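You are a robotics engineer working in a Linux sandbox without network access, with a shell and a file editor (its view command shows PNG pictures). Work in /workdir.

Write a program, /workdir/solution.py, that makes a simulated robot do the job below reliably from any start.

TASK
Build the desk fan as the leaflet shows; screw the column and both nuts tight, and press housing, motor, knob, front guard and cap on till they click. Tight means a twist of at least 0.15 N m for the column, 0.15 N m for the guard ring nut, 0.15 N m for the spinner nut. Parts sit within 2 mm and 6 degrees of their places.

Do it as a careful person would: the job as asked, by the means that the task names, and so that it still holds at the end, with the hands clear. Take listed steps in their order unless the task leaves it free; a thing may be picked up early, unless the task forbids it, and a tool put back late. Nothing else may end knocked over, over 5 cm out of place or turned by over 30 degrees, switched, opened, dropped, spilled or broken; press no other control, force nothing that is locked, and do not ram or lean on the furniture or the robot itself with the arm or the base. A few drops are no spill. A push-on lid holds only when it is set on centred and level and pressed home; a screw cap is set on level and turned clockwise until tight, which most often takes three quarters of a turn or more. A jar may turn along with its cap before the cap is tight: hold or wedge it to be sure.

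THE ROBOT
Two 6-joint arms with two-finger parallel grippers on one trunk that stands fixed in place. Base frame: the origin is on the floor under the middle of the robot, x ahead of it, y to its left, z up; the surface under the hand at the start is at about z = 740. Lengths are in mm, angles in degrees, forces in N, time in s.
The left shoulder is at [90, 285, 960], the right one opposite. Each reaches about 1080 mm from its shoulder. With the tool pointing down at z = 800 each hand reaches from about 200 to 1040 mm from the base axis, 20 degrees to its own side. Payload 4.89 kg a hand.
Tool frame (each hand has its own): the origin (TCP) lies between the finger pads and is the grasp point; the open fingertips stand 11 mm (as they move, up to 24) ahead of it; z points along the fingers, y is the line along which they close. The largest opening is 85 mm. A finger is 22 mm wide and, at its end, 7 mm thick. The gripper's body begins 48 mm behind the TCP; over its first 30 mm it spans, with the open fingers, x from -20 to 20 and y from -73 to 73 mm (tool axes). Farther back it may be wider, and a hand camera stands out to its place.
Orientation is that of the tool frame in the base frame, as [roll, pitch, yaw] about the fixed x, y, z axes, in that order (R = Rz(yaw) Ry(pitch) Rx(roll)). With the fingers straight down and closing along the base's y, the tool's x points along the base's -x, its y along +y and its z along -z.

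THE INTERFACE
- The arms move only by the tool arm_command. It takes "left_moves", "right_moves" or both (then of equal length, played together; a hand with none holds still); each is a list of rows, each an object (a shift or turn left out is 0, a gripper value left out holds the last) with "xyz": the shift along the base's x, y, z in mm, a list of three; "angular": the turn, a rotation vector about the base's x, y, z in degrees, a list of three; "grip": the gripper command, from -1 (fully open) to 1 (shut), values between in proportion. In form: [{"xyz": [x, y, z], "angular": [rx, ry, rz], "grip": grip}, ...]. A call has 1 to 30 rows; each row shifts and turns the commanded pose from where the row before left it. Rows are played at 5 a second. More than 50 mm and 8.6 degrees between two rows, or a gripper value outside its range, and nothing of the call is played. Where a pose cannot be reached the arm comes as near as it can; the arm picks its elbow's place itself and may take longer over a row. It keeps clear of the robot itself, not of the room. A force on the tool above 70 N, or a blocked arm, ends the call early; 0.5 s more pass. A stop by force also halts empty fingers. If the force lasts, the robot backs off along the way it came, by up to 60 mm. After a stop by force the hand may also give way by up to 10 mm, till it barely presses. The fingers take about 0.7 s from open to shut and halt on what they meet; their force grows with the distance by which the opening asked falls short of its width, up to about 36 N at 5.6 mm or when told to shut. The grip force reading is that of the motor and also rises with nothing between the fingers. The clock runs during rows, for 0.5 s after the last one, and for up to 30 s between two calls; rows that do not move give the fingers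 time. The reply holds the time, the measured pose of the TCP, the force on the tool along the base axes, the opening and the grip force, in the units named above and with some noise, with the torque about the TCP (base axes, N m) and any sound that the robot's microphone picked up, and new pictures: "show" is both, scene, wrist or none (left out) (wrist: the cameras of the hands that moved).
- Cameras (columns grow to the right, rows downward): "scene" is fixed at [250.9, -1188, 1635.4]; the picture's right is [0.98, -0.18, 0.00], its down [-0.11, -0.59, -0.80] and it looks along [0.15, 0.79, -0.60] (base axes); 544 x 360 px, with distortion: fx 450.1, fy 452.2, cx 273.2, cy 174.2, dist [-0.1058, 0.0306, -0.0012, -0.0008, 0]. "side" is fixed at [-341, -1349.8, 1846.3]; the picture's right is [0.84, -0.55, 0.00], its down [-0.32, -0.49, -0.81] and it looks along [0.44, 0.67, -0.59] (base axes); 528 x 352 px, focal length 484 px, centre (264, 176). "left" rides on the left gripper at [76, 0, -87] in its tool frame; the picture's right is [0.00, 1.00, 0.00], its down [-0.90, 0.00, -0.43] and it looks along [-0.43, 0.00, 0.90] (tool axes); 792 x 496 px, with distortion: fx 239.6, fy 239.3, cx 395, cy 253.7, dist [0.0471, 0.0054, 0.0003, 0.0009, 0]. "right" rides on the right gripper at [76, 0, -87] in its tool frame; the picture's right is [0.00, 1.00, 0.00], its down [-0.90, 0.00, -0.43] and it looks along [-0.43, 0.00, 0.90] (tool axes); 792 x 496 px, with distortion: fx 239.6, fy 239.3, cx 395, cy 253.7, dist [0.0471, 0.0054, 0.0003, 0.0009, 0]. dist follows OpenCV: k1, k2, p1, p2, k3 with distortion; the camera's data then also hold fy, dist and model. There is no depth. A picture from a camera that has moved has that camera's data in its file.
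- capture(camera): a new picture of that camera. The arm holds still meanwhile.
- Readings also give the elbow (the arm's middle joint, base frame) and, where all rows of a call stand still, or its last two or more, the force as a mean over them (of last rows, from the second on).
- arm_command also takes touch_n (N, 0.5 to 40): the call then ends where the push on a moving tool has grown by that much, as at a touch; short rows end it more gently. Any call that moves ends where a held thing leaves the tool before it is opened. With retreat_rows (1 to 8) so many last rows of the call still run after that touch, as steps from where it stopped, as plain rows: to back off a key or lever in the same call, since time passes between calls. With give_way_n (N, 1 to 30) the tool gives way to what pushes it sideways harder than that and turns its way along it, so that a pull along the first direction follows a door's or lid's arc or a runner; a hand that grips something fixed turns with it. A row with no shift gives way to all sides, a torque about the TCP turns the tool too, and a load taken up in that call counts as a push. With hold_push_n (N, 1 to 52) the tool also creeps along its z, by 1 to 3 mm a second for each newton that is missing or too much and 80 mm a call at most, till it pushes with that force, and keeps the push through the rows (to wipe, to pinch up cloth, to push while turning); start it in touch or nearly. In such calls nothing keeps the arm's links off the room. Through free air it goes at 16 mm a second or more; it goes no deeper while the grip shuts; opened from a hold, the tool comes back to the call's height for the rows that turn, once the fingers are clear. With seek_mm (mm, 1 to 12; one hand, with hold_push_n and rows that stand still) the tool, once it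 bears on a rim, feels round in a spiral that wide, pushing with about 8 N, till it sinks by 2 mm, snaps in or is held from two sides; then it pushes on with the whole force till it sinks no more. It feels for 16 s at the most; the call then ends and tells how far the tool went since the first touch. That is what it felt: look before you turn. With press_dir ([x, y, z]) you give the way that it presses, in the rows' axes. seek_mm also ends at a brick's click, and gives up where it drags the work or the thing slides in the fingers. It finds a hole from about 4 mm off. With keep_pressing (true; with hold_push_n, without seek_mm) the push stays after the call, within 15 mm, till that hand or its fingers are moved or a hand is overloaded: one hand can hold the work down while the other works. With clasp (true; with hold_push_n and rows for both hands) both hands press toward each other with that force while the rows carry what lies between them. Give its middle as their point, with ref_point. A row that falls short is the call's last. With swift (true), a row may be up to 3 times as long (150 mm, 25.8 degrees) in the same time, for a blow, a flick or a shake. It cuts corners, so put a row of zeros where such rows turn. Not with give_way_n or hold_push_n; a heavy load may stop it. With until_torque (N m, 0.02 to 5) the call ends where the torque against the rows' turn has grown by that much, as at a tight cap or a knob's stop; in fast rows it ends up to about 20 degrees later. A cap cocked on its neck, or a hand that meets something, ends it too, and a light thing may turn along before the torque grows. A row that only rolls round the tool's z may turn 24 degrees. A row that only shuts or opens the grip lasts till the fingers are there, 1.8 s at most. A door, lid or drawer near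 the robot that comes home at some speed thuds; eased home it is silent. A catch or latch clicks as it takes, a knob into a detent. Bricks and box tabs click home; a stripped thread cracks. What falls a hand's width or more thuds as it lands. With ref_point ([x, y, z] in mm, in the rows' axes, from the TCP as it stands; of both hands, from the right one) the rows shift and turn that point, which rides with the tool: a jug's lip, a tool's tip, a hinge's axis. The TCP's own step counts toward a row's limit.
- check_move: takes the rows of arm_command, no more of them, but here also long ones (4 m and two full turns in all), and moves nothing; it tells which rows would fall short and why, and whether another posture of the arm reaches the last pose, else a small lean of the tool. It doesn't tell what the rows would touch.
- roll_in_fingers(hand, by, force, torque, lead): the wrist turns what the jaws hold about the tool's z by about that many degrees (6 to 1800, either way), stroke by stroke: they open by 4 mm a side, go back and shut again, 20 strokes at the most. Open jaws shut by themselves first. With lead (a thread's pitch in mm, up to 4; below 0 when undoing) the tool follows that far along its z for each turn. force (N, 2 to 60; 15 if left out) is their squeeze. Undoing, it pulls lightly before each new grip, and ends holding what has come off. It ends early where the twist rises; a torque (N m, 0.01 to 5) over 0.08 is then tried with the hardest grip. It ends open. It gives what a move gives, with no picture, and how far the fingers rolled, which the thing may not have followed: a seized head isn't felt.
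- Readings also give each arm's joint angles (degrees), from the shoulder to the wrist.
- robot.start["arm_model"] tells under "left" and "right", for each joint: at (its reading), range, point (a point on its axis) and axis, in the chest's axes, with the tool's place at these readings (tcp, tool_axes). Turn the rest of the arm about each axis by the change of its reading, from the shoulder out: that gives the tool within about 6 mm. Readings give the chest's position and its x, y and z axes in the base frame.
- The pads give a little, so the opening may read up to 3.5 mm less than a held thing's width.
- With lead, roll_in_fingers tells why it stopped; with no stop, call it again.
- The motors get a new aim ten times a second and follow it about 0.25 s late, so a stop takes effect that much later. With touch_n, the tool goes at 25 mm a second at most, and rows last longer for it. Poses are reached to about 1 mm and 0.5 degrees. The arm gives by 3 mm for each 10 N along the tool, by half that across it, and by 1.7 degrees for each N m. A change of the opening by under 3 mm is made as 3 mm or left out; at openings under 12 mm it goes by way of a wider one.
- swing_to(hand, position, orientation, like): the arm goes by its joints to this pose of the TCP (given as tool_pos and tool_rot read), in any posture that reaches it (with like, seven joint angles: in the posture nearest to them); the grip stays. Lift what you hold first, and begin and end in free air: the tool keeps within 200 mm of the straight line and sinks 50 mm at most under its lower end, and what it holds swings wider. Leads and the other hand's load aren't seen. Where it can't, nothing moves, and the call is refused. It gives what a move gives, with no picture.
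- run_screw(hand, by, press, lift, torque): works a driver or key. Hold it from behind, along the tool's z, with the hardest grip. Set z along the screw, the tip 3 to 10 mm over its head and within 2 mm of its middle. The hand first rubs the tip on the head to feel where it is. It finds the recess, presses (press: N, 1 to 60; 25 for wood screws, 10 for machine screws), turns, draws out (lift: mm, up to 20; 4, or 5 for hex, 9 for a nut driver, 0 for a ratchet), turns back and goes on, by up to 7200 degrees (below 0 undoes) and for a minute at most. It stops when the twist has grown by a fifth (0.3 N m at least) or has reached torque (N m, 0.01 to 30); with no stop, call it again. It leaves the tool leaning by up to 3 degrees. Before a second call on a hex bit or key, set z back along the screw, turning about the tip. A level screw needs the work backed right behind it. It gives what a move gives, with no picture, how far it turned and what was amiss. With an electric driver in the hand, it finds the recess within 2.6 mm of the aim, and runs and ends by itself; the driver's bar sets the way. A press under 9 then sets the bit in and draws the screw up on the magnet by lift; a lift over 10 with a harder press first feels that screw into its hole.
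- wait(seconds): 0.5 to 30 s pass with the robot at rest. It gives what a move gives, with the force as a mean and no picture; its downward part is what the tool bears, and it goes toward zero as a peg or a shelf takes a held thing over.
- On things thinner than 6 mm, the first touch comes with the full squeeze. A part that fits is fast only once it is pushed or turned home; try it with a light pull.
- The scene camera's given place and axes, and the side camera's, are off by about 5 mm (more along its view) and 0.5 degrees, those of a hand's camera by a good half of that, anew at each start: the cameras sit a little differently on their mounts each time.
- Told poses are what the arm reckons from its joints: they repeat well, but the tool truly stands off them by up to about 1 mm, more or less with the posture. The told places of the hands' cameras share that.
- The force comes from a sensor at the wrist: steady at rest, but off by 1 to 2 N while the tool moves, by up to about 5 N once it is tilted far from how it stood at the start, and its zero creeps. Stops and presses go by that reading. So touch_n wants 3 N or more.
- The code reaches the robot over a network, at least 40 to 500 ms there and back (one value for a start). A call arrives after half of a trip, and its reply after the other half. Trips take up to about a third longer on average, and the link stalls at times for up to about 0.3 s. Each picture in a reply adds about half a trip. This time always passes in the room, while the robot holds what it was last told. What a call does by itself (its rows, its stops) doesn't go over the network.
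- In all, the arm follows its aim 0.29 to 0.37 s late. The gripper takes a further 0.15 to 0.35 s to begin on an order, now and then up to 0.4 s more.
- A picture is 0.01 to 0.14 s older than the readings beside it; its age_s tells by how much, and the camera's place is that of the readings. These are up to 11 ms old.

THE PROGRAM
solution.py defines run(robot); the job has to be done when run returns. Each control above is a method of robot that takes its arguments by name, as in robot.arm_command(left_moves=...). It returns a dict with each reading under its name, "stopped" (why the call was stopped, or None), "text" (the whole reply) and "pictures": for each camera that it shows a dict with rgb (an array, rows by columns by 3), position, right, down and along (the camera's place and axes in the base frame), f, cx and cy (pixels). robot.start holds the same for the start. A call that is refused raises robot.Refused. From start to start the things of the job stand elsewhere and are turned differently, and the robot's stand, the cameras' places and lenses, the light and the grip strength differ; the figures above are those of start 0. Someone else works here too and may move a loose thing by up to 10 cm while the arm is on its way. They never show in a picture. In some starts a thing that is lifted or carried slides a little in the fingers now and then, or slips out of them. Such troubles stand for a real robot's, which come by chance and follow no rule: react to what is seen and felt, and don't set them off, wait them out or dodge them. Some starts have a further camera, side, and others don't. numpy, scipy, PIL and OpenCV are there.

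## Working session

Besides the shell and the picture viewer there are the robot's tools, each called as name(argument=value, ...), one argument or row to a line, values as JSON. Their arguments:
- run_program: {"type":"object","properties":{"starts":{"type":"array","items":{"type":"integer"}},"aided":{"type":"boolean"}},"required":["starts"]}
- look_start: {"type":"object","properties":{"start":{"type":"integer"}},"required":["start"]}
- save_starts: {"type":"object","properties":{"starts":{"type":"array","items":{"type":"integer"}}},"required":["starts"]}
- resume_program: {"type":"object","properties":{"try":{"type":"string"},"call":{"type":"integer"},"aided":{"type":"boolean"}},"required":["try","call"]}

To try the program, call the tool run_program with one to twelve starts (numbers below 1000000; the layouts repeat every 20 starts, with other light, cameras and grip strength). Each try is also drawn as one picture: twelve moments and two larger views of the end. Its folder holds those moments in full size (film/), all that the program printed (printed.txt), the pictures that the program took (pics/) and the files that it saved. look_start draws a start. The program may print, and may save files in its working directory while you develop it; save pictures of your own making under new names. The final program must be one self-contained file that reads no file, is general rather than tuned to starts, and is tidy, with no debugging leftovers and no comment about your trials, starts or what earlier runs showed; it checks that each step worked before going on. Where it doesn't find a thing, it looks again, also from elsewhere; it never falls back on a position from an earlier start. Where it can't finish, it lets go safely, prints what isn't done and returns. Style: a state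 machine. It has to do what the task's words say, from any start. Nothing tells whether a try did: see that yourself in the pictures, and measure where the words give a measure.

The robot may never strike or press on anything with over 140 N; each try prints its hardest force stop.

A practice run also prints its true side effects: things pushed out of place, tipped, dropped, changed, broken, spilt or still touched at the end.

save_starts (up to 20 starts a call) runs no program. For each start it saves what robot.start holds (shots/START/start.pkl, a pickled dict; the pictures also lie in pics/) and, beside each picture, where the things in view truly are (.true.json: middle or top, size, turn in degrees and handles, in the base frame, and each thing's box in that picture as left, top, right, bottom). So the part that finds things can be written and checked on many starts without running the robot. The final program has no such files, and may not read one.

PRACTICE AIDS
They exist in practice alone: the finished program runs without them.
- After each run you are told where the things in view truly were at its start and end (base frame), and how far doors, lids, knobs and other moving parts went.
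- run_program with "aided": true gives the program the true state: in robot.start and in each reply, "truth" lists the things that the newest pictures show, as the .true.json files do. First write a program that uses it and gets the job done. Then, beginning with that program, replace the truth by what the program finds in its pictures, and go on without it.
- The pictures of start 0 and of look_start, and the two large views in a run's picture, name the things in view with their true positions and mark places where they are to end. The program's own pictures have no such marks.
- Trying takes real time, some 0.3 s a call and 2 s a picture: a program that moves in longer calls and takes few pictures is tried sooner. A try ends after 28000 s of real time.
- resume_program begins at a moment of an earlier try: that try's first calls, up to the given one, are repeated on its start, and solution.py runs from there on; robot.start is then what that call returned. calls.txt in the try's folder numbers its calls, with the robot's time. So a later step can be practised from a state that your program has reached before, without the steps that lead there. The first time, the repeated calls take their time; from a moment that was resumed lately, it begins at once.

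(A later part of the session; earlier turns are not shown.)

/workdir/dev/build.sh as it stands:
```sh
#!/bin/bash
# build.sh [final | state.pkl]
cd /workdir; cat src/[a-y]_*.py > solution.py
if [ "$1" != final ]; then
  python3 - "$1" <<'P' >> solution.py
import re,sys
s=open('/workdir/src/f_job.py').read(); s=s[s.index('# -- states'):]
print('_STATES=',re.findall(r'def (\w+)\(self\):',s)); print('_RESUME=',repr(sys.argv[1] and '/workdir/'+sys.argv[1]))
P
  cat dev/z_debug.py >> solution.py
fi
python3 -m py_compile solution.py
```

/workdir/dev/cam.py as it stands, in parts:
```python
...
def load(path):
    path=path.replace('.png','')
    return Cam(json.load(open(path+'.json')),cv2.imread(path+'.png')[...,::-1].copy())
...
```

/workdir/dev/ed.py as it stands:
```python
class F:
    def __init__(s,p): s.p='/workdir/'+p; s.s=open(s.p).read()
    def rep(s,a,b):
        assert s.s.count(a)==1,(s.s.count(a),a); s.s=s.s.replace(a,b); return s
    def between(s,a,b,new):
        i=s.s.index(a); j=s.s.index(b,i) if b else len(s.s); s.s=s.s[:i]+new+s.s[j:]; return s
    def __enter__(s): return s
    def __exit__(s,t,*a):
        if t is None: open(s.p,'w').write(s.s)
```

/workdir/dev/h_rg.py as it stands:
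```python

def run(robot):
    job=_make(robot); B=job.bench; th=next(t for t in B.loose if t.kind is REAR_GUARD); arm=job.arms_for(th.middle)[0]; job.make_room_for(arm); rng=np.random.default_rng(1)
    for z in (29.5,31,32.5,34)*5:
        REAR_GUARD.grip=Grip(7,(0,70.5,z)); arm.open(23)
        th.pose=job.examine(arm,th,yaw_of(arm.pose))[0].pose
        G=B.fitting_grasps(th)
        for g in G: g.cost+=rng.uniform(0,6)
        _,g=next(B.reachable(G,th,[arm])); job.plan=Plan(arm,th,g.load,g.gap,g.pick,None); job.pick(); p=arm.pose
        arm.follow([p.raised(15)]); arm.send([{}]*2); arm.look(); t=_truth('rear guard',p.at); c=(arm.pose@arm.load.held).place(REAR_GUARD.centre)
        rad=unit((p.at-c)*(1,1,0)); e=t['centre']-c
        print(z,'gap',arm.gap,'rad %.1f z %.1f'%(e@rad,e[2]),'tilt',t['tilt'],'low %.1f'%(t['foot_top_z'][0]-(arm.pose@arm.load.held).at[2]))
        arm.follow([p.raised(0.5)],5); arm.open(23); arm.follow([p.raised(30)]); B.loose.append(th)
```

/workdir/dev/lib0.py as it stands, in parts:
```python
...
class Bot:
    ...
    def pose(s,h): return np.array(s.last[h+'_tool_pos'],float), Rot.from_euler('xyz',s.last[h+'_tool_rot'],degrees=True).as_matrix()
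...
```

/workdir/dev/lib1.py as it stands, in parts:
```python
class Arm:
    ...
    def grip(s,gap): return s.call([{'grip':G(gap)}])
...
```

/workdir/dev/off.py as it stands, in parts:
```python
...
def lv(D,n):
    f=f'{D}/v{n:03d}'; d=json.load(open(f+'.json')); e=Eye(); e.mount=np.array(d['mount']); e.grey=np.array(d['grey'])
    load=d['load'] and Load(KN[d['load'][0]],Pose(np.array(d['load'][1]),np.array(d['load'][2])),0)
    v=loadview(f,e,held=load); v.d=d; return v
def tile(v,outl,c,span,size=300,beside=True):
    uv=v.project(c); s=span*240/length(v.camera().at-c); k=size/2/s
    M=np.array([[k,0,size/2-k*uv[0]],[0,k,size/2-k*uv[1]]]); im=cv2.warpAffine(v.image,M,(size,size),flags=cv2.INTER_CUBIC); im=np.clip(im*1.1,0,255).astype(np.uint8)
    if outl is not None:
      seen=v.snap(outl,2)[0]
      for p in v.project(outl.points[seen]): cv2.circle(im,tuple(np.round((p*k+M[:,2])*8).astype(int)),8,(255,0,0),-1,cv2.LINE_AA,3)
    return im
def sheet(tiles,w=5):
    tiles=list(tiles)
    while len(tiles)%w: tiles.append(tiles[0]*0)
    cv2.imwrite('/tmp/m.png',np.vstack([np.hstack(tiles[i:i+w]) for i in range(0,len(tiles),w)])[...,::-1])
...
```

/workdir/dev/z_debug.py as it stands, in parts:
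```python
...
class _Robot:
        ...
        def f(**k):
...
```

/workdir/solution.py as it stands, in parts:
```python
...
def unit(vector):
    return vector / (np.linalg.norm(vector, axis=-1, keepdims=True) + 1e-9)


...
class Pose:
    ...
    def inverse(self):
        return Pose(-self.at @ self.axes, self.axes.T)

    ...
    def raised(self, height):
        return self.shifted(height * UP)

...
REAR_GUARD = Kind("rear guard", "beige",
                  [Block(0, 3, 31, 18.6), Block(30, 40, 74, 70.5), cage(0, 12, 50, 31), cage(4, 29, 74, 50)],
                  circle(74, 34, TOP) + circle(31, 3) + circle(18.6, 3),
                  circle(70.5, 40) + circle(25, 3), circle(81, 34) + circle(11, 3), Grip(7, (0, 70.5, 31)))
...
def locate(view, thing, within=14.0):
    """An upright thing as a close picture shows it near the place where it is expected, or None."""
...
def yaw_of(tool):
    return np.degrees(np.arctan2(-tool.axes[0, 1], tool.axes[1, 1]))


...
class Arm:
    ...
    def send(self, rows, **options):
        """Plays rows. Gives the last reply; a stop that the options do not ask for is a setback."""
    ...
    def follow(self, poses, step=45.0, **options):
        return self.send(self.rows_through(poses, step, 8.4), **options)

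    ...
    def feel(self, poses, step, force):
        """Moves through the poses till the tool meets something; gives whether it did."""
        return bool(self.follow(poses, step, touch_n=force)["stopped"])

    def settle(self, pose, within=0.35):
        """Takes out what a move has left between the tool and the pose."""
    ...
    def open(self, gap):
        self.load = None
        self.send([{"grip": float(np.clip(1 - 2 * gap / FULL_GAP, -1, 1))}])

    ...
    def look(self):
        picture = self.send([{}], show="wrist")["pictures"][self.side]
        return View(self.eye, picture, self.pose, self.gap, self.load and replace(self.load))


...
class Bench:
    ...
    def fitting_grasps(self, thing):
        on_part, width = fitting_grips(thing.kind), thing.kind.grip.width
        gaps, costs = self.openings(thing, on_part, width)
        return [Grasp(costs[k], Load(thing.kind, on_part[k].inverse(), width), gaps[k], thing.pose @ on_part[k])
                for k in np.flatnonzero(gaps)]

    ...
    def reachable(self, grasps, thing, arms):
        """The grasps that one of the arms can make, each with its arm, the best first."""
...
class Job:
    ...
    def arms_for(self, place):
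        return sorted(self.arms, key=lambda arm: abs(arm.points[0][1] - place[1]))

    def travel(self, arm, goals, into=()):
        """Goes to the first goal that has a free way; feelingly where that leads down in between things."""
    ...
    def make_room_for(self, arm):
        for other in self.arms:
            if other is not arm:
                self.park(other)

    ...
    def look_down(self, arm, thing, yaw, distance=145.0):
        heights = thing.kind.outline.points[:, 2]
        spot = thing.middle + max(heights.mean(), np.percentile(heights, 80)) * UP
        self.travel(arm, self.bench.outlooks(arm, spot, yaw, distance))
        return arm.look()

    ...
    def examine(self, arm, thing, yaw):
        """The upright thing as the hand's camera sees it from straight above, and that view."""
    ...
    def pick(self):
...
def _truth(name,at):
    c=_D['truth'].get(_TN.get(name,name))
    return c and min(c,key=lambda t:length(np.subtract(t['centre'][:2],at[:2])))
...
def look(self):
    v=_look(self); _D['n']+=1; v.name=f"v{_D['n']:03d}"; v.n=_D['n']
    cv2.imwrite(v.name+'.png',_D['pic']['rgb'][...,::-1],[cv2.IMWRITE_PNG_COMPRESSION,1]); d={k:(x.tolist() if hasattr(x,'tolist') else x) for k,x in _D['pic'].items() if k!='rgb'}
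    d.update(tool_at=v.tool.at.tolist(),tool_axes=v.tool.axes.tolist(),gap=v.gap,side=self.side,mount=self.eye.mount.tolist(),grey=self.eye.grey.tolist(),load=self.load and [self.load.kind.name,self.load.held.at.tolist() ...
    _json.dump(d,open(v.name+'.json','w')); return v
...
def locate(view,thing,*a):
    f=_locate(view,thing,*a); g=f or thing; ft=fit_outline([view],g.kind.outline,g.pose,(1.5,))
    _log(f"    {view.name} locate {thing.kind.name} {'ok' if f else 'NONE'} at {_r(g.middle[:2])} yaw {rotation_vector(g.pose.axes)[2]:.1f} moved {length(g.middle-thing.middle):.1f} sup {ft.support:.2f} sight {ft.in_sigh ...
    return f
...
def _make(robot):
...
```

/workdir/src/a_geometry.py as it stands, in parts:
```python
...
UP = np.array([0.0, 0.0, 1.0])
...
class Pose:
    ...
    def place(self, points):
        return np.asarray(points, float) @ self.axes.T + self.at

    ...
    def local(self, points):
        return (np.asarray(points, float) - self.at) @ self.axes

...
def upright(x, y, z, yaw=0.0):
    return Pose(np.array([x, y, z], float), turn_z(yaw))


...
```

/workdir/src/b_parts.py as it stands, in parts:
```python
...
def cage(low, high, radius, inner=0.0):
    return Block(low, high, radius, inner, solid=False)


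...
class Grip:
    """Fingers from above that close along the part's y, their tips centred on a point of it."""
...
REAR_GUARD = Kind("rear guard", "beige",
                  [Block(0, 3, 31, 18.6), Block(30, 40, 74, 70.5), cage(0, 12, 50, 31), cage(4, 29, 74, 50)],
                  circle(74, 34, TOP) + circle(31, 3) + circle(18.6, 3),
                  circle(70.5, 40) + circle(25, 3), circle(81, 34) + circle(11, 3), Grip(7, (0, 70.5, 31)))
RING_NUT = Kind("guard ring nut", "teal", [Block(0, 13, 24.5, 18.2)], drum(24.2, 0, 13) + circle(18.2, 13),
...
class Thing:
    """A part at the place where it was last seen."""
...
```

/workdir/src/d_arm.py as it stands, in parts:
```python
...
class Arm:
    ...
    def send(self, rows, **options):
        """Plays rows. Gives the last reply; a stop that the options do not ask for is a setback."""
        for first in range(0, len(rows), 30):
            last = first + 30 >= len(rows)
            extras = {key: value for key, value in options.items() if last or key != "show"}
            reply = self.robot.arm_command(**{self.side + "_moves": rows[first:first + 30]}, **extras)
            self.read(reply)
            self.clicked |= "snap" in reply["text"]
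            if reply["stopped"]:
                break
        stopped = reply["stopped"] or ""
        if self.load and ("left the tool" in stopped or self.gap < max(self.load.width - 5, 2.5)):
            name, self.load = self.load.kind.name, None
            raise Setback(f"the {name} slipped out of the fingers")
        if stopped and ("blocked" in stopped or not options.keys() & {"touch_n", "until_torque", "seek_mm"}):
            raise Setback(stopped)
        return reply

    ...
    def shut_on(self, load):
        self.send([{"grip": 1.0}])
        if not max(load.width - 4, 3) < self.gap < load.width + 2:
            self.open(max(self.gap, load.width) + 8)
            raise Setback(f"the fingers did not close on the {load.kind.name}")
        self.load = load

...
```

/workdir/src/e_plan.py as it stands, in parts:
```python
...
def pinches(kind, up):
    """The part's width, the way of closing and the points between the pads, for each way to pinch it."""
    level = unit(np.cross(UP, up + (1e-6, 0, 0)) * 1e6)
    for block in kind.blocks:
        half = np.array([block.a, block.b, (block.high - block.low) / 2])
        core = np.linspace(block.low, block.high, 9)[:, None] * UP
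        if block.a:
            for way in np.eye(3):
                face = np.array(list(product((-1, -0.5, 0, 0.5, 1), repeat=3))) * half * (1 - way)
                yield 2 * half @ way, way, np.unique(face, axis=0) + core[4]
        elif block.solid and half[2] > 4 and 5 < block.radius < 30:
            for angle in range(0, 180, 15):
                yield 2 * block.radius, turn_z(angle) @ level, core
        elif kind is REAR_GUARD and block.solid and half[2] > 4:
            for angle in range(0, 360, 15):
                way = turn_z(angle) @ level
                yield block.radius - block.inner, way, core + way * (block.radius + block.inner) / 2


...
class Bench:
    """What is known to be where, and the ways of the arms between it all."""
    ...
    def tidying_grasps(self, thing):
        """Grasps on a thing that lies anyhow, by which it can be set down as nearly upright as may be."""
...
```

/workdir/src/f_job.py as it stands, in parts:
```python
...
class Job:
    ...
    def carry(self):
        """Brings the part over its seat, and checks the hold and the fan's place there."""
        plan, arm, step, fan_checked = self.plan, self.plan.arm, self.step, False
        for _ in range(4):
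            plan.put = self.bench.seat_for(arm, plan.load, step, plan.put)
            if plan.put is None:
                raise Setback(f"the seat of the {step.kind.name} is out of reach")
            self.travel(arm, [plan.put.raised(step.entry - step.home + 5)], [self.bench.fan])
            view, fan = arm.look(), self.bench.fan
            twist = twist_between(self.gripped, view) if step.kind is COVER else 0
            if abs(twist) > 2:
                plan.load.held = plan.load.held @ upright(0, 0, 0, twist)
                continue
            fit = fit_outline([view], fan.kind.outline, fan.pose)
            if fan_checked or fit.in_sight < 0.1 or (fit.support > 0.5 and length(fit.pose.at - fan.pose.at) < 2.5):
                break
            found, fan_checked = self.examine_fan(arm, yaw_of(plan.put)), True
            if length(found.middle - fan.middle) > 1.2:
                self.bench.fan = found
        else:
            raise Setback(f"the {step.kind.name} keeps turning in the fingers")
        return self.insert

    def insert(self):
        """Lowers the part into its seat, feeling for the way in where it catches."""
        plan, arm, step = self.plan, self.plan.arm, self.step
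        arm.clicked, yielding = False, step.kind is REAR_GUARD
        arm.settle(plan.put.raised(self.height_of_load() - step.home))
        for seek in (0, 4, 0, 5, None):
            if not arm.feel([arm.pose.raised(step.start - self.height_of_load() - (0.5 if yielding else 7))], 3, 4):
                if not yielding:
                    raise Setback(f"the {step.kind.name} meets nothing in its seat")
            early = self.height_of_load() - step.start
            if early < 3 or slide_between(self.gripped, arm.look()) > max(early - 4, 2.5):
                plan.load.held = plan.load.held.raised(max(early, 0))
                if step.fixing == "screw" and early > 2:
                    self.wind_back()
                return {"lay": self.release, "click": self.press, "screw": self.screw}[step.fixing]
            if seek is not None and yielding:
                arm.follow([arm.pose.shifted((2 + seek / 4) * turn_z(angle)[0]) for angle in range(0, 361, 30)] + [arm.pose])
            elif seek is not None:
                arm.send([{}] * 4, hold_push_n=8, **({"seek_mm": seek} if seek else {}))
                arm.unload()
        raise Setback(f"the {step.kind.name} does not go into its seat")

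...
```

resume_program(
  try="025_start2",
  call=324,
  aided=true,
)

```text
start 2: the program crashed; ended at 673 s after 4 calls; force stops 0; side effects: none; picture: runs/026_start2/film.png
truly, at the start (base frame, mm): desk fan base middle [649.0, -10.0, 769.0], turned -82.0 degrees; ballast weight middle [559.0, 289.0, 751.0], turned 79.0 degrees; ballast weight middle [590.0, 101.0, 751.0], turned 131.0 degrees; battery pack middle [666.0, 387.0, 751.0], turned -70.0 degrees; speed switch middle [525.0, 67.0, 759.0], turned 105.0 degrees; base cover middle [706.0, 144.0, 755.0], turned -89.0 degrees; rear guard middle [785.0, 332.0, 760.0], turned -95.0 degrees; propeller middle [672.0, -194.0, 752.0], turned 122.0 degrees; column middle [642.0, 300.0, 754.0], turned 143.0 degrees; speed knob middle [759.0, 33.0, 747.0], turned -86.0 degrees; motor housing middle [525.0, -88.0, 770.0], turned -67.0 degrees; desk fan motor middle [472.0, -223.0, 778.0], turned -60.0 degrees; guard ring nut middle [534.0, -328.0, 746.0], turned -101.0 degrees; spinner nut middle [547.0, -398.0, 749.0], turned -75.0 degrees; front guard middle [708.0, -386.0, 767.0], turned -113.0 degrees; hub cap middle [769.0, -61.0, 747.0], turned -86.0 degrees
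truly, at the end (base frame, mm): desk fan base middle [655.0, -8.0, 769.0], turned -78.0 degrees; ballast weight middle [662.0, -39.0, 755.0], turned -78.0 degrees; ballast weight middle [648.0, 23.0, 755.0], turned 103.0 degrees; battery pack middle [687.0, -1.0, 755.0], turned -77.0 degrees; speed switch middle [620.0, -16.0, 763.0], turned -78.0 degrees; base cover middle [654.0, -8.0, 769.0], turned -78.0 degrees; rear guard middle [785.0, 332.0, 760.0], turned -95.0 degrees; propeller middle [672.0, -194.0, 752.0], turned 122.0 degrees; column middle [655.0, -8.0, 817.0], turned -147.0 degrees; speed knob middle [620.0, -16.0, 782.0], turned -42.0 degrees; motor housing middle [655.0, -8.0, 869.0], turned -62.0 degrees; desk fan motor middle [655.0, -8.0, 910.0], turned -41.0 degrees; guard ring nut middle [534.0, -328.0, 746.0], turned -101.0 degrees; spinner nut middle [547.0, -398.0, 749.0], turned -75.0 degrees; front guard middle [708.0, -386.0, 767.0], turned -113.0 degrees; hub cap middle [769.0, -61.0, 747.0], turned -86.0 degrees
Traceback (most recent call last):
  File "solution.py", line 2292, in run
    _,g=next(B.reachable(G,th,[arm])); job.plan=Plan(arm,th,g.load,g.gap,g.pick,None); job.pick(); p=arm.pose
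        ~~~~^^^^^^^^^^^^^^^^^^^^^^^^^
StopIteration
```

```bash
cd /workdir/dev; sed -i 's/if abs(twist) > 2:/if abs(twist) > 2.5:/' ../src/f_job.py; sed -i 's/(29.5,31,32.5,34)\*5/(31,32.5,34)*7/' h_rg.py; ./build.sh runs/025_start2/state_324.pkl; cat h_rg.py >> ../solution.py
```

```text
(no output)
```

resume_program(
  try="025_start2",
  call=324,
  aided=true,
)

```text
start 2: the program crashed; ended at 680 s after 8 calls; force stops 0; side effects: none; picture: runs/027_start2/film.png
truly, at the start (base frame, mm): desk fan base middle [649.0, -10.0, 769.0], turned -82.0 degrees; ballast weight middle [559.0, 289.0, 751.0], turned 79.0 degrees; ballast weight middle [590.0, 101.0, 751.0], turned 131.0 degrees; battery pack middle [666.0, 387.0, 751.0], turned -70.0 degrees; speed switch middle [525.0, 67.0, 759.0], turned 105.0 degrees; base cover middle [706.0, 144.0, 755.0], turned -89.0 degrees; rear guard middle [785.0, 332.0, 760.0], turned -95.0 degrees; propeller middle [672.0, -194.0, 752.0], turned 122.0 degrees; column middle [642.0, 300.0, 754.0], turned 143.0 degrees; speed knob middle [759.0, 33.0, 747.0], turned -86.0 degrees; motor housing middle [525.0, -88.0, 770.0], turned -67.0 degrees; desk fan motor middle [472.0, -223.0, 778.0], turned -60.0 degrees; guard ring nut middle [534.0, -328.0, 746.0], turned -101.0 degrees; spinner nut middle [547.0, -398.0, 749.0], turned -75.0 degrees; front guard middle [708.0, -386.0, 767.0], turned -113.0 degrees; hub cap middle [769.0, -61.0, 747.0], turned -86.0 degrees
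truly, at the end (base frame, mm): desk fan base middle [655.0, -8.0, 769.0], turned -78.0 degrees; base cover middle [654.0, -8.0, 769.0], turned -78.0 degrees; rear guard middle [787.0, 332.0, 760.0], turned -92.0 degrees; propeller middle [672.0, -194.0, 752.0], turned 122.0 degrees; column middle [655.0, -8.0, 817.0], turned -147.0 degrees; speed knob middle [620.0, -16.0, 782.0], turned -42.0 degrees; motor housing middle [655.0, -8.0, 869.0], turned -62.0 degrees; desk fan motor middle [655.0, -8.0, 910.0], turned -41.0 degrees; guard ring nut middle [534.0, -328.0, 746.0], turned -101.0 degrees; spinner nut middle [547.0, -398.0, 749.0], turned -75.0 degrees; front guard middle [708.0, -386.0, 767.0], turned -113.0 degrees; hub cap middle [769.0, -61.0, 747.0], turned -86.0 degrees
Traceback (most recent call last):
  File "solution.py", line 2292, in run
    _,g=next(B.reachable(G,th,[arm])); job.plan=Plan(arm,th,g.load,g.gap,g.pick,None); job.pick(); p=arm.pose
                                                                                       ~~~~~~~~^^
  File "solution.py", line 2270, in g
    try: return f(self)
                ~^^^^^^
  File "solution.py", line 2007, in pick
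    arm.shut_on(plan.load)
    ~~~~~~~~~~~^^^^^^^^^^^
  File "solution.py", line 1320, in shut_on
    raise Setback(f"the fingers did not close on the {load.kind.name}")
<run_path>.Setback: the fingers did not close on the rear guard
```

```bash
cd /workdir/dev; cut -c1-170 ../runs/027_start2/log.txt | tail -6; cat > t2.py <<'E'
from off import *
v=lv('/workdir/runs/025_start2',77); P=v.tool@v.load.held
T=[tile(v,None,P.place(P.local(v.tool.at)*(1,1,0)+(0,0,33)),60,400), tile(v,None,P.place((0,0,20)),100,400)]
v=lv('/workdir/runs/025_start4',101); P=v.tool@v.load.held
T+=[tile(v,None,P.place(P.local(v.tool.at)*(1,1,0)+(0,0,33)),60,400)]
sheet(T,3)
E
python3 t2.py
```

```text
    v001 locate rear guard ok at [785.1, 332.5] yaw 1.2 moved 1.2 sup 1.00 sight 0.89 col 0.86/0.00 err [0.1, 0.5, 0.0] tyaw -95.0 tilt 0 foot 740.0
[9] pick c4 t673 real 5 left rear guard tilt 0 aside None
      c6 l 5x {'touch_n': 5} p[724.1, 366.7, 795.1] r[179.9, 0.0, 61.3] F[0.1, 0.6, -0.3] T[-0.1, 0.02, 0.01] g23.5
      c7 l 1x {} p[724.2, 366.6, 795.4] r[179.8, 0.0, 61.3] F[0.2, 0.2, -0.1] T[-0.06, 0.01, 0.0] g2.4
      c8 l 1x {} p[724.2, 366.7, 795.5] r[179.9, 0.0, 61.3] F[-0.1, 0.4, -0.4] T[-0.07, 0.0, 0.01] g14.7
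  SETBACK the fingers did not close on the rear guard
```

View /tmp/m.png

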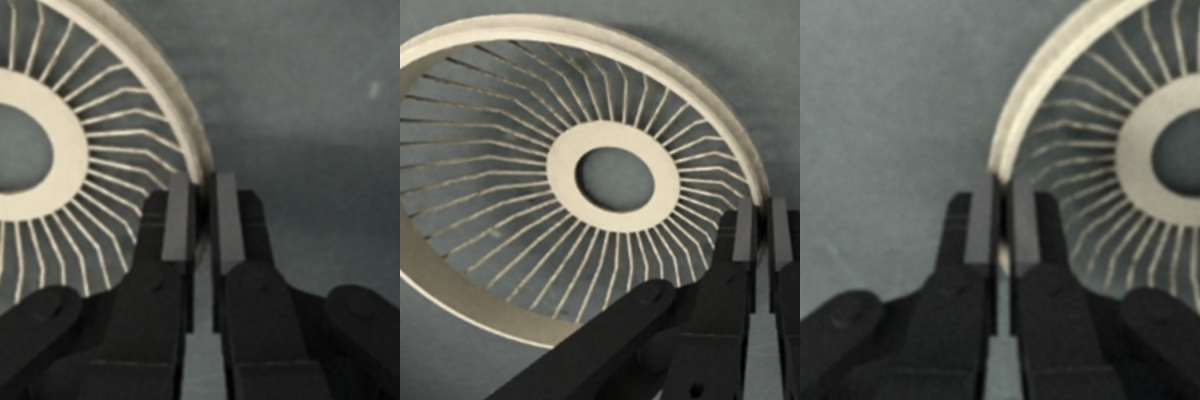

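```bash
cd /workdir/dev; cat > h_rg.py <<'E'

def run(robot):
    job=_make(robot); B=job.bench; th=next(t for t in B.loose if t.kind is REAR_GUARD); arm=job.arms_for(th.middle)[0]; job.make_room_for(arm); rng=np.random.default_rng(1); out={}
    for z in (28,29.5,31,33,35)*5:
        arm.open(23)
        th.pose=job.examine(arm,th,yaw_of(arm.pose))[0].pose
        G=B.fitting_grasps(th)
        for g in G: g.cost+=rng.uniform(0,6)
        _,g=next(B.reachable(G,th,[arm])); p=g.pick.raised(z-31); job.travel(arm,[p.raised(25)]); arm.settle(p.raised(25),0.6); hit=arm.feel([p],5,5); arm.send([{'grip':1.0}]); held=arm.pose.inverse()@th.pose; p=arm.pose
        arm.follow([p.raised(15)]); arm.send([{}]*2); arm.look(); t=_truth('rear guard',p.at); c=(arm.pose@held).place(REAR_GUARD.centre)
        rad=unit((p.at-c)*(1,1,0)); e=t['centre']-c
        out.setdefault(z,[]).append(f"{'H'*hit}g{arm.gap} r{e@rad:.1f} z{e[2]:.1f} t{t['tilt']}")
        arm.follow([p.raised(0.5)],5); arm.open(23); arm.follow([p.raised(30)])
    for z in out: print(z,' | '.join(out[z]))
E
./build.sh runs/025_start2/state_324.pkl; cat h_rg.py >> ../solution.py
```

```text
(no output)
```

resume_program(
  try="025_start2",
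  call=324,
  aided=true,
)

```text
start 2: the program crashed; ended at 829 s after 108 calls; force stops 0; side effects: none; picture: runs/028_start2/film.png
truly, at the start (base frame, mm): desk fan base middle [649.0, -10.0, 769.0], turned -82.0 degrees; ballast weight middle [559.0, 289.0, 751.0], turned 79.0 degrees; ballast weight middle [590.0, 101.0, 751.0], turned 131.0 degrees; battery pack middle [666.0, 387.0, 751.0], turned -70.0 degrees; speed switch middle [525.0, 67.0, 759.0], turned 105.0 degrees; base cover middle [706.0, 144.0, 755.0], turned -89.0 degrees; rear guard middle [785.0, 332.0, 760.0], turned -95.0 degrees; propeller middle [672.0, -194.0, 752.0], turned 122.0 degrees; column middle [642.0, 300.0, 754.0], turned 143.0 degrees; speed knob middle [759.0, 33.0, 747.0], turned -86.0 degrees; motor housing middle [525.0, -88.0, 770.0], turned -67.0 degrees; desk fan motor middle [472.0, -223.0, 778.0], turned -60.0 degrees; guard ring nut middle [534.0, -328.0, 746.0], turned -101.0 degrees; spinner nut middle [547.0, -398.0, 749.0], turned -75.0 degrees; front guard middle [708.0, -386.0, 767.0], turned -113.0 degrees; hub cap middle [769.0, -61.0, 747.0], turned -86.0 degrees
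truly, at the end (base frame, mm): desk fan base middle [655.0, -8.0, 769.0], turned -78.0 degrees; base cover middle [654.0, -8.0, 769.0], turned -78.0 degrees; rear guard middle [770.0, 346.0, 760.0], turned -88.0 degrees; propeller middle [672.0, -194.0, 752.0], turned 122.0 degrees; column middle [655.0, -8.0, 817.0], turned -147.0 degrees; speed knob middle [620.0, -16.0, 782.0], turned -42.0 degrees; motor housing middle [655.0, -8.0, 869.0], turned -62.0 degrees; desk fan motor middle [655.0, -8.0, 910.0], turned -41.0 degrees; guard ring nut middle [534.0, -328.0, 746.0], turned -101.0 degrees; spinner nut middle [547.0, -398.0, 749.0], turned -75.0 degrees; front guard middle [708.0, -386.0, 767.0], turned -113.0 degrees; hub cap middle [769.0, -61.0, 747.0], turned -86.0 degrees; desk fan leaflet middle [938.0, -47.0, 873.0], turned -86.0 degrees
Traceback (most recent call last):
  File "solution.py", line 2289, in run
    th.pose=job.examine(arm,th,yaw_of(arm.pose))[0].pose
            ~~~~~~~~~~~^^^^^^^^^^^^^^^^^^^^^^^^^
  File "solution.py", line 1832, in examine
    raise Setback(f"the {thing.kind.name} is not where it was")
<run_path>.Setback: the rear guard is not where it was
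```

```bash
cd /workdir/dev; grep -E "locate|touch" ../runs/028_start2/log.txt | tail -5 | cut -c1-150;  python3 - <<'E'
import json,glob,numpy as np,sys
sys.path.insert(0,'.')
L=[json.load(open(f)) for f in sorted(glob.glob('/workdir/runs/028_start2/v*.json'))]; out={}
for i in range(1,len(L),2):
    d=L[i]; t=d['truth']['rear guard'][0]; p=np.array(d['tool_at']); 
    out.setdefault((28,29.5,31,33,35)[i//2%5],[]).append(f"g{d['gap']} tip{p[2]-15-24.3-740:.1f} r{np.hypot(*(p-t['centre'])[:2]):.1f} z{t['centre'][2]-775} t{t['tilt']}")
for z in out: print(z,' | '.join(out[z]))
E
```

```text
      c84 l 5x {'touch_n': 5} p[833.6, 281.2, 794.4] r[179.5, -0.3, 41.2] F[0.2, 1.1, -0.1] T[-0.16, 0.03, 0.0] g22.9
    v015 locate rear guard ok at [788.7, 334.9] yaw -1.2 moved 1.1 sup 0.99 sight 0.89 col 0.81/0.00 err [-0.3, -0.1, 0.0] tyaw -92.0 tilt 0 foot 740.
      c96 l 6x {'touch_n': 5} p[837.5, 283.6, 794.9] r[-179.9, -0.1, 43.8] F[0.0, 0.8, -0.7] T[-0.13, 0.0, 0.01] g22.9
    v017 locate rear guard NONE at [788.7, 334.9] yaw -1.2 moved 0.0 sup 0.22 sight 0.90 col 0.27/0.33 err [18.7, -11.1, 0.0] tyaw -88.0 tilt 0 foot 7
    v018 locate rear guard NONE at [788.7, 334.9] yaw -1.2 moved 0.0 sup 0.18 sight 0.90 col 0.28/0.27 err [18.7, -11.1, 0.0] tyaw -88.0 tilt 0 foot 7
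28 g6.4 tip28.4 r70.3 z0.0 t0 | g6.4 tip28.1 r70.8 z-1.0 t0
29.5 g7.3 tip29.7 r71.0 z0.0 t0 | g5.9 tip29.8 r70.6 z1.0 t0
31 g3.5 tip30.7 r70.0 z-1.0 t3 | g0.0 tip30.7 r77.9 z-15.0 t0
33 g3.5 tip32.9 r69.9 z0.0 t1 | g22.9 tip53.5 r92.2 z-15.0 t0
35 g3.5 tip34.8 r68.9 z-1.0 t0
```

```bash
cd /workdir/dev; cat > h_rg.py <<'E'

def run(robot):
    job=_make(robot); B=job.bench; th=next(t for t in B.loose if t.kind is REAR_GUARD); arm=job.arms_for(th.middle)[0]; job.make_room_for(arm); rng=np.random.default_rng(2); out={}
    for z in (26.5,28,29.2,33,34.5)*5:
      try:
        arm.open(23)
        th.pose=(locate(job.look_down(arm,th,yaw_of(arm.pose),170),th,40) or th).pose; th.pose=job.examine(arm,th,yaw_of(arm.pose))[0].pose
        G=B.fitting_grasps(th)
        for g in G: g.cost+=rng.uniform(0,6)
        _,g=next(B.reachable(G,th,[arm])); p=g.pick.raised(z-31); job.travel(arm,[p.raised(25)]); arm.settle(p.raised(25),0.6); hit=arm.feel([p],5,5); arm.send([{'grip':1.0}]); held=arm.pose.inverse()@th.pose; p=arm.pose
        arm.follow([p.raised(15)]); arm.send([{}]*2); arm.look(); t=_truth('rear guard',p.at); c=(arm.pose@held).place(REAR_GUARD.centre)
        rad=unit((p.at-c)*(1,1,0)); e=t['centre']-c; g=arm.gap
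        arm.feel([p.raised(-8)],3,4)
        out.setdefault(z,[]).append(f"{'H'*hit}g{g} r{e@rad:.1f} z{e[2]:.1f} t{t['tilt']} d{arm.pose.at[2]-p.at[2]:.1f}")
        arm.follow([p]); arm.open(23); arm.follow([p.raised(30)])
      except (Setback,StopIteration) as e: print(z,e)
    for z in out: print(z,' | '.join(out[z]))
E
./build.sh runs/025_start2/state_324.pkl; cat h_rg.py >> ../solution.py
```

```text
(no output)
```

resume_program(
  try="025_start2",
  call=324,
  aided=true,
)

```text
start 2: the program ran to its end; ended at 1236 s after 381 calls; force stops 0; side effects: none; picture: runs/029_start2/film.png
truly, at the start (base frame, mm): desk fan base middle [649.0, -10.0, 769.0], turned -82.0 degrees; ballast weight middle [559.0, 289.0, 751.0], turned 79.0 degrees; ballast weight middle [590.0, 101.0, 751.0], turned 131.0 degrees; battery pack middle [666.0, 387.0, 751.0], turned -70.0 degrees; speed switch middle [525.0, 67.0, 759.0], turned 105.0 degrees; base cover middle [706.0, 144.0, 755.0], turned -89.0 degrees; rear guard middle [785.0, 332.0, 760.0], turned -95.0 degrees; propeller middle [672.0, -194.0, 752.0], turned 122.0 degrees; column middle [642.0, 300.0, 754.0], turned 143.0 degrees; speed knob middle [759.0, 33.0, 747.0], turned -86.0 degrees; motor housing middle [525.0, -88.0, 770.0], turned -67.0 degrees; desk fan motor middle [472.0, -223.0, 778.0], turned -60.0 degrees; guard ring nut middle [534.0, -328.0, 746.0], turned -101.0 degrees; spinner nut middle [547.0, -398.0, 749.0], turned -75.0 degrees; front guard middle [708.0, -386.0, 767.0], turned -113.0 degrees; hub cap middle [769.0, -61.0, 747.0], turned -86.0 degrees
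truly, at the end (base frame, mm): desk fan base middle [655.0, -8.0, 769.0], turned -78.0 degrees; base cover middle [654.0, -8.0, 769.0], turned -78.0 degrees; rear guard middle [806.0, 330.0, 760.0], turned -94.0 degrees; propeller middle [672.0, -194.0, 752.0], turned 122.0 degrees; column middle [655.0, -8.0, 817.0], turned -147.0 degrees; speed knob middle [620.0, -16.0, 782.0], turned -42.0 degrees; motor housing middle [655.0, -8.0, 869.0], turned -62.0 degrees; desk fan motor middle [655.0, -8.0, 910.0], turned -41.0 degrees; guard ring nut middle [534.0, -328.0, 746.0], turned -101.0 degrees; spinner nut middle [547.0, -398.0, 749.0], turned -75.0 degrees; front guard middle [708.0, -386.0, 767.0], turned -113.0 degrees; hub cap middle [769.0, -61.0, 747.0], turned -86.0 degrees; desk fan leaflet middle [938.0, -47.0, 873.0], turned -86.0 degrees
29.2 the left hand has no free way
26.5 g7.3 r0.3 z0.0 t1 d-0.3 | g7.9 r0.3 z-2.7 t3 d0.7 | g7.3 r-0.2 z0.3 t1 d-1.5 | g7.7 r1.2 z-4.5 t4 d0.3 | g7.3 r0.1 z-1.0 t1 d-0.3
28 g5.9 r0.7 z-1.7 t1 d-0.2 | g6.4 r0.3 z0.3 t0 d-1.0 | g6.4 r-0.4 z0.0 t0 d-0.2 | g5.9 r-0.2 z0.0 t0 d-0.6 | g7.3 r0.4 z-0.3 t0 d-0.9
33 g2.0 r1.4 z-0.1 t0 d-2.1 | g3.5 r1.4 z-0.7 t2 d-3.2 | g3.5 r0.8 z0.2 t0 d-3.7 | g3.5 r1.0 z-0.1 t0 d-1.3 | g3.3 r1.3 z-0.6 t0 d-1.6
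34.5 g2.0 r1.6 z-0.7 t1 d-6.9 | g3.5 r1.6 z-0.1 t0 d-4.2 | g3.5 r1.0 z-0.3 t0 d-4.3 | g2.4 r1.6 z-0.1 t0 d-7.2 | g3.5 r1.8 z0.0 t0 d-7.0
29.2 g6.4 r-0.1 z0.4 t0 d-2.6 | g5.3 r-0.1 z-0.3 t0 d-0.4 | g7.3 r-0.6 z0.4 t0 d-1.1 | g6.4 r-0.4 z0.3 t0 d-1.9
```

```bash
cd /workdir/dev; cat > e17.py <<'E'
from ed import F
with F('src/b_parts.py') as f:
    f.rep("cage(4, 29, 74, 50)","cage(4, 27, 74, 50)")
    f.rep("Grip(7, (0, 70.5, 31))","Grip(5.5, (0, 70.5, 28.8))")
with F('src/e_plan.py') as f:
    f.rep("                yield block.radius - block.inner, way, core + way * (block.radius + block.inner) / 2","                yield kind.grip.width, way, core + way * kind.grip.tips[1] - UP")
with F('src/d_arm.py') as f:
    f.rep("self.gap < max(self.load.width - 5, 2.5)","self.gap < max(self.load.width - 5, 1)")
    f.rep("if not max(load.width - 4, 3) < self.gap < load.width + 2:","if not load.width - 4 < self.gap < load.width + 3:")
with F('src/f_job.py') as f:
    f.rep("(0.5 if yielding else 7)","(2 if yielding else 7)")
E
python3 e17.py; cat > t2.py <<'E'
from off import *
B=Bench([]); th=Thing(REAR_GUARD,upright(500,0,740))
print(len(B.fitting_grasps(th)), {g.gap for g in B.fitting_grasps(th)}); G=sorted(B.tidying_grasps(th),key=lambda g:g.cost); print(len(G),[(round(g.cost),np.round(g.load.held.local(24.3*UP),1).tolist()) for g in G[:3]])
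E
python3 t2.py; ./build.sh; grep -h check ../runs/029*/log.txt | head -2
```

```text
48 {np.float64(21.5)}
528 [(1, [0.0, 70.5, 29.1]), (1, [0.0, 70.5, 29.1]), (1, [-18.2, 68.1, 29.1])]
```

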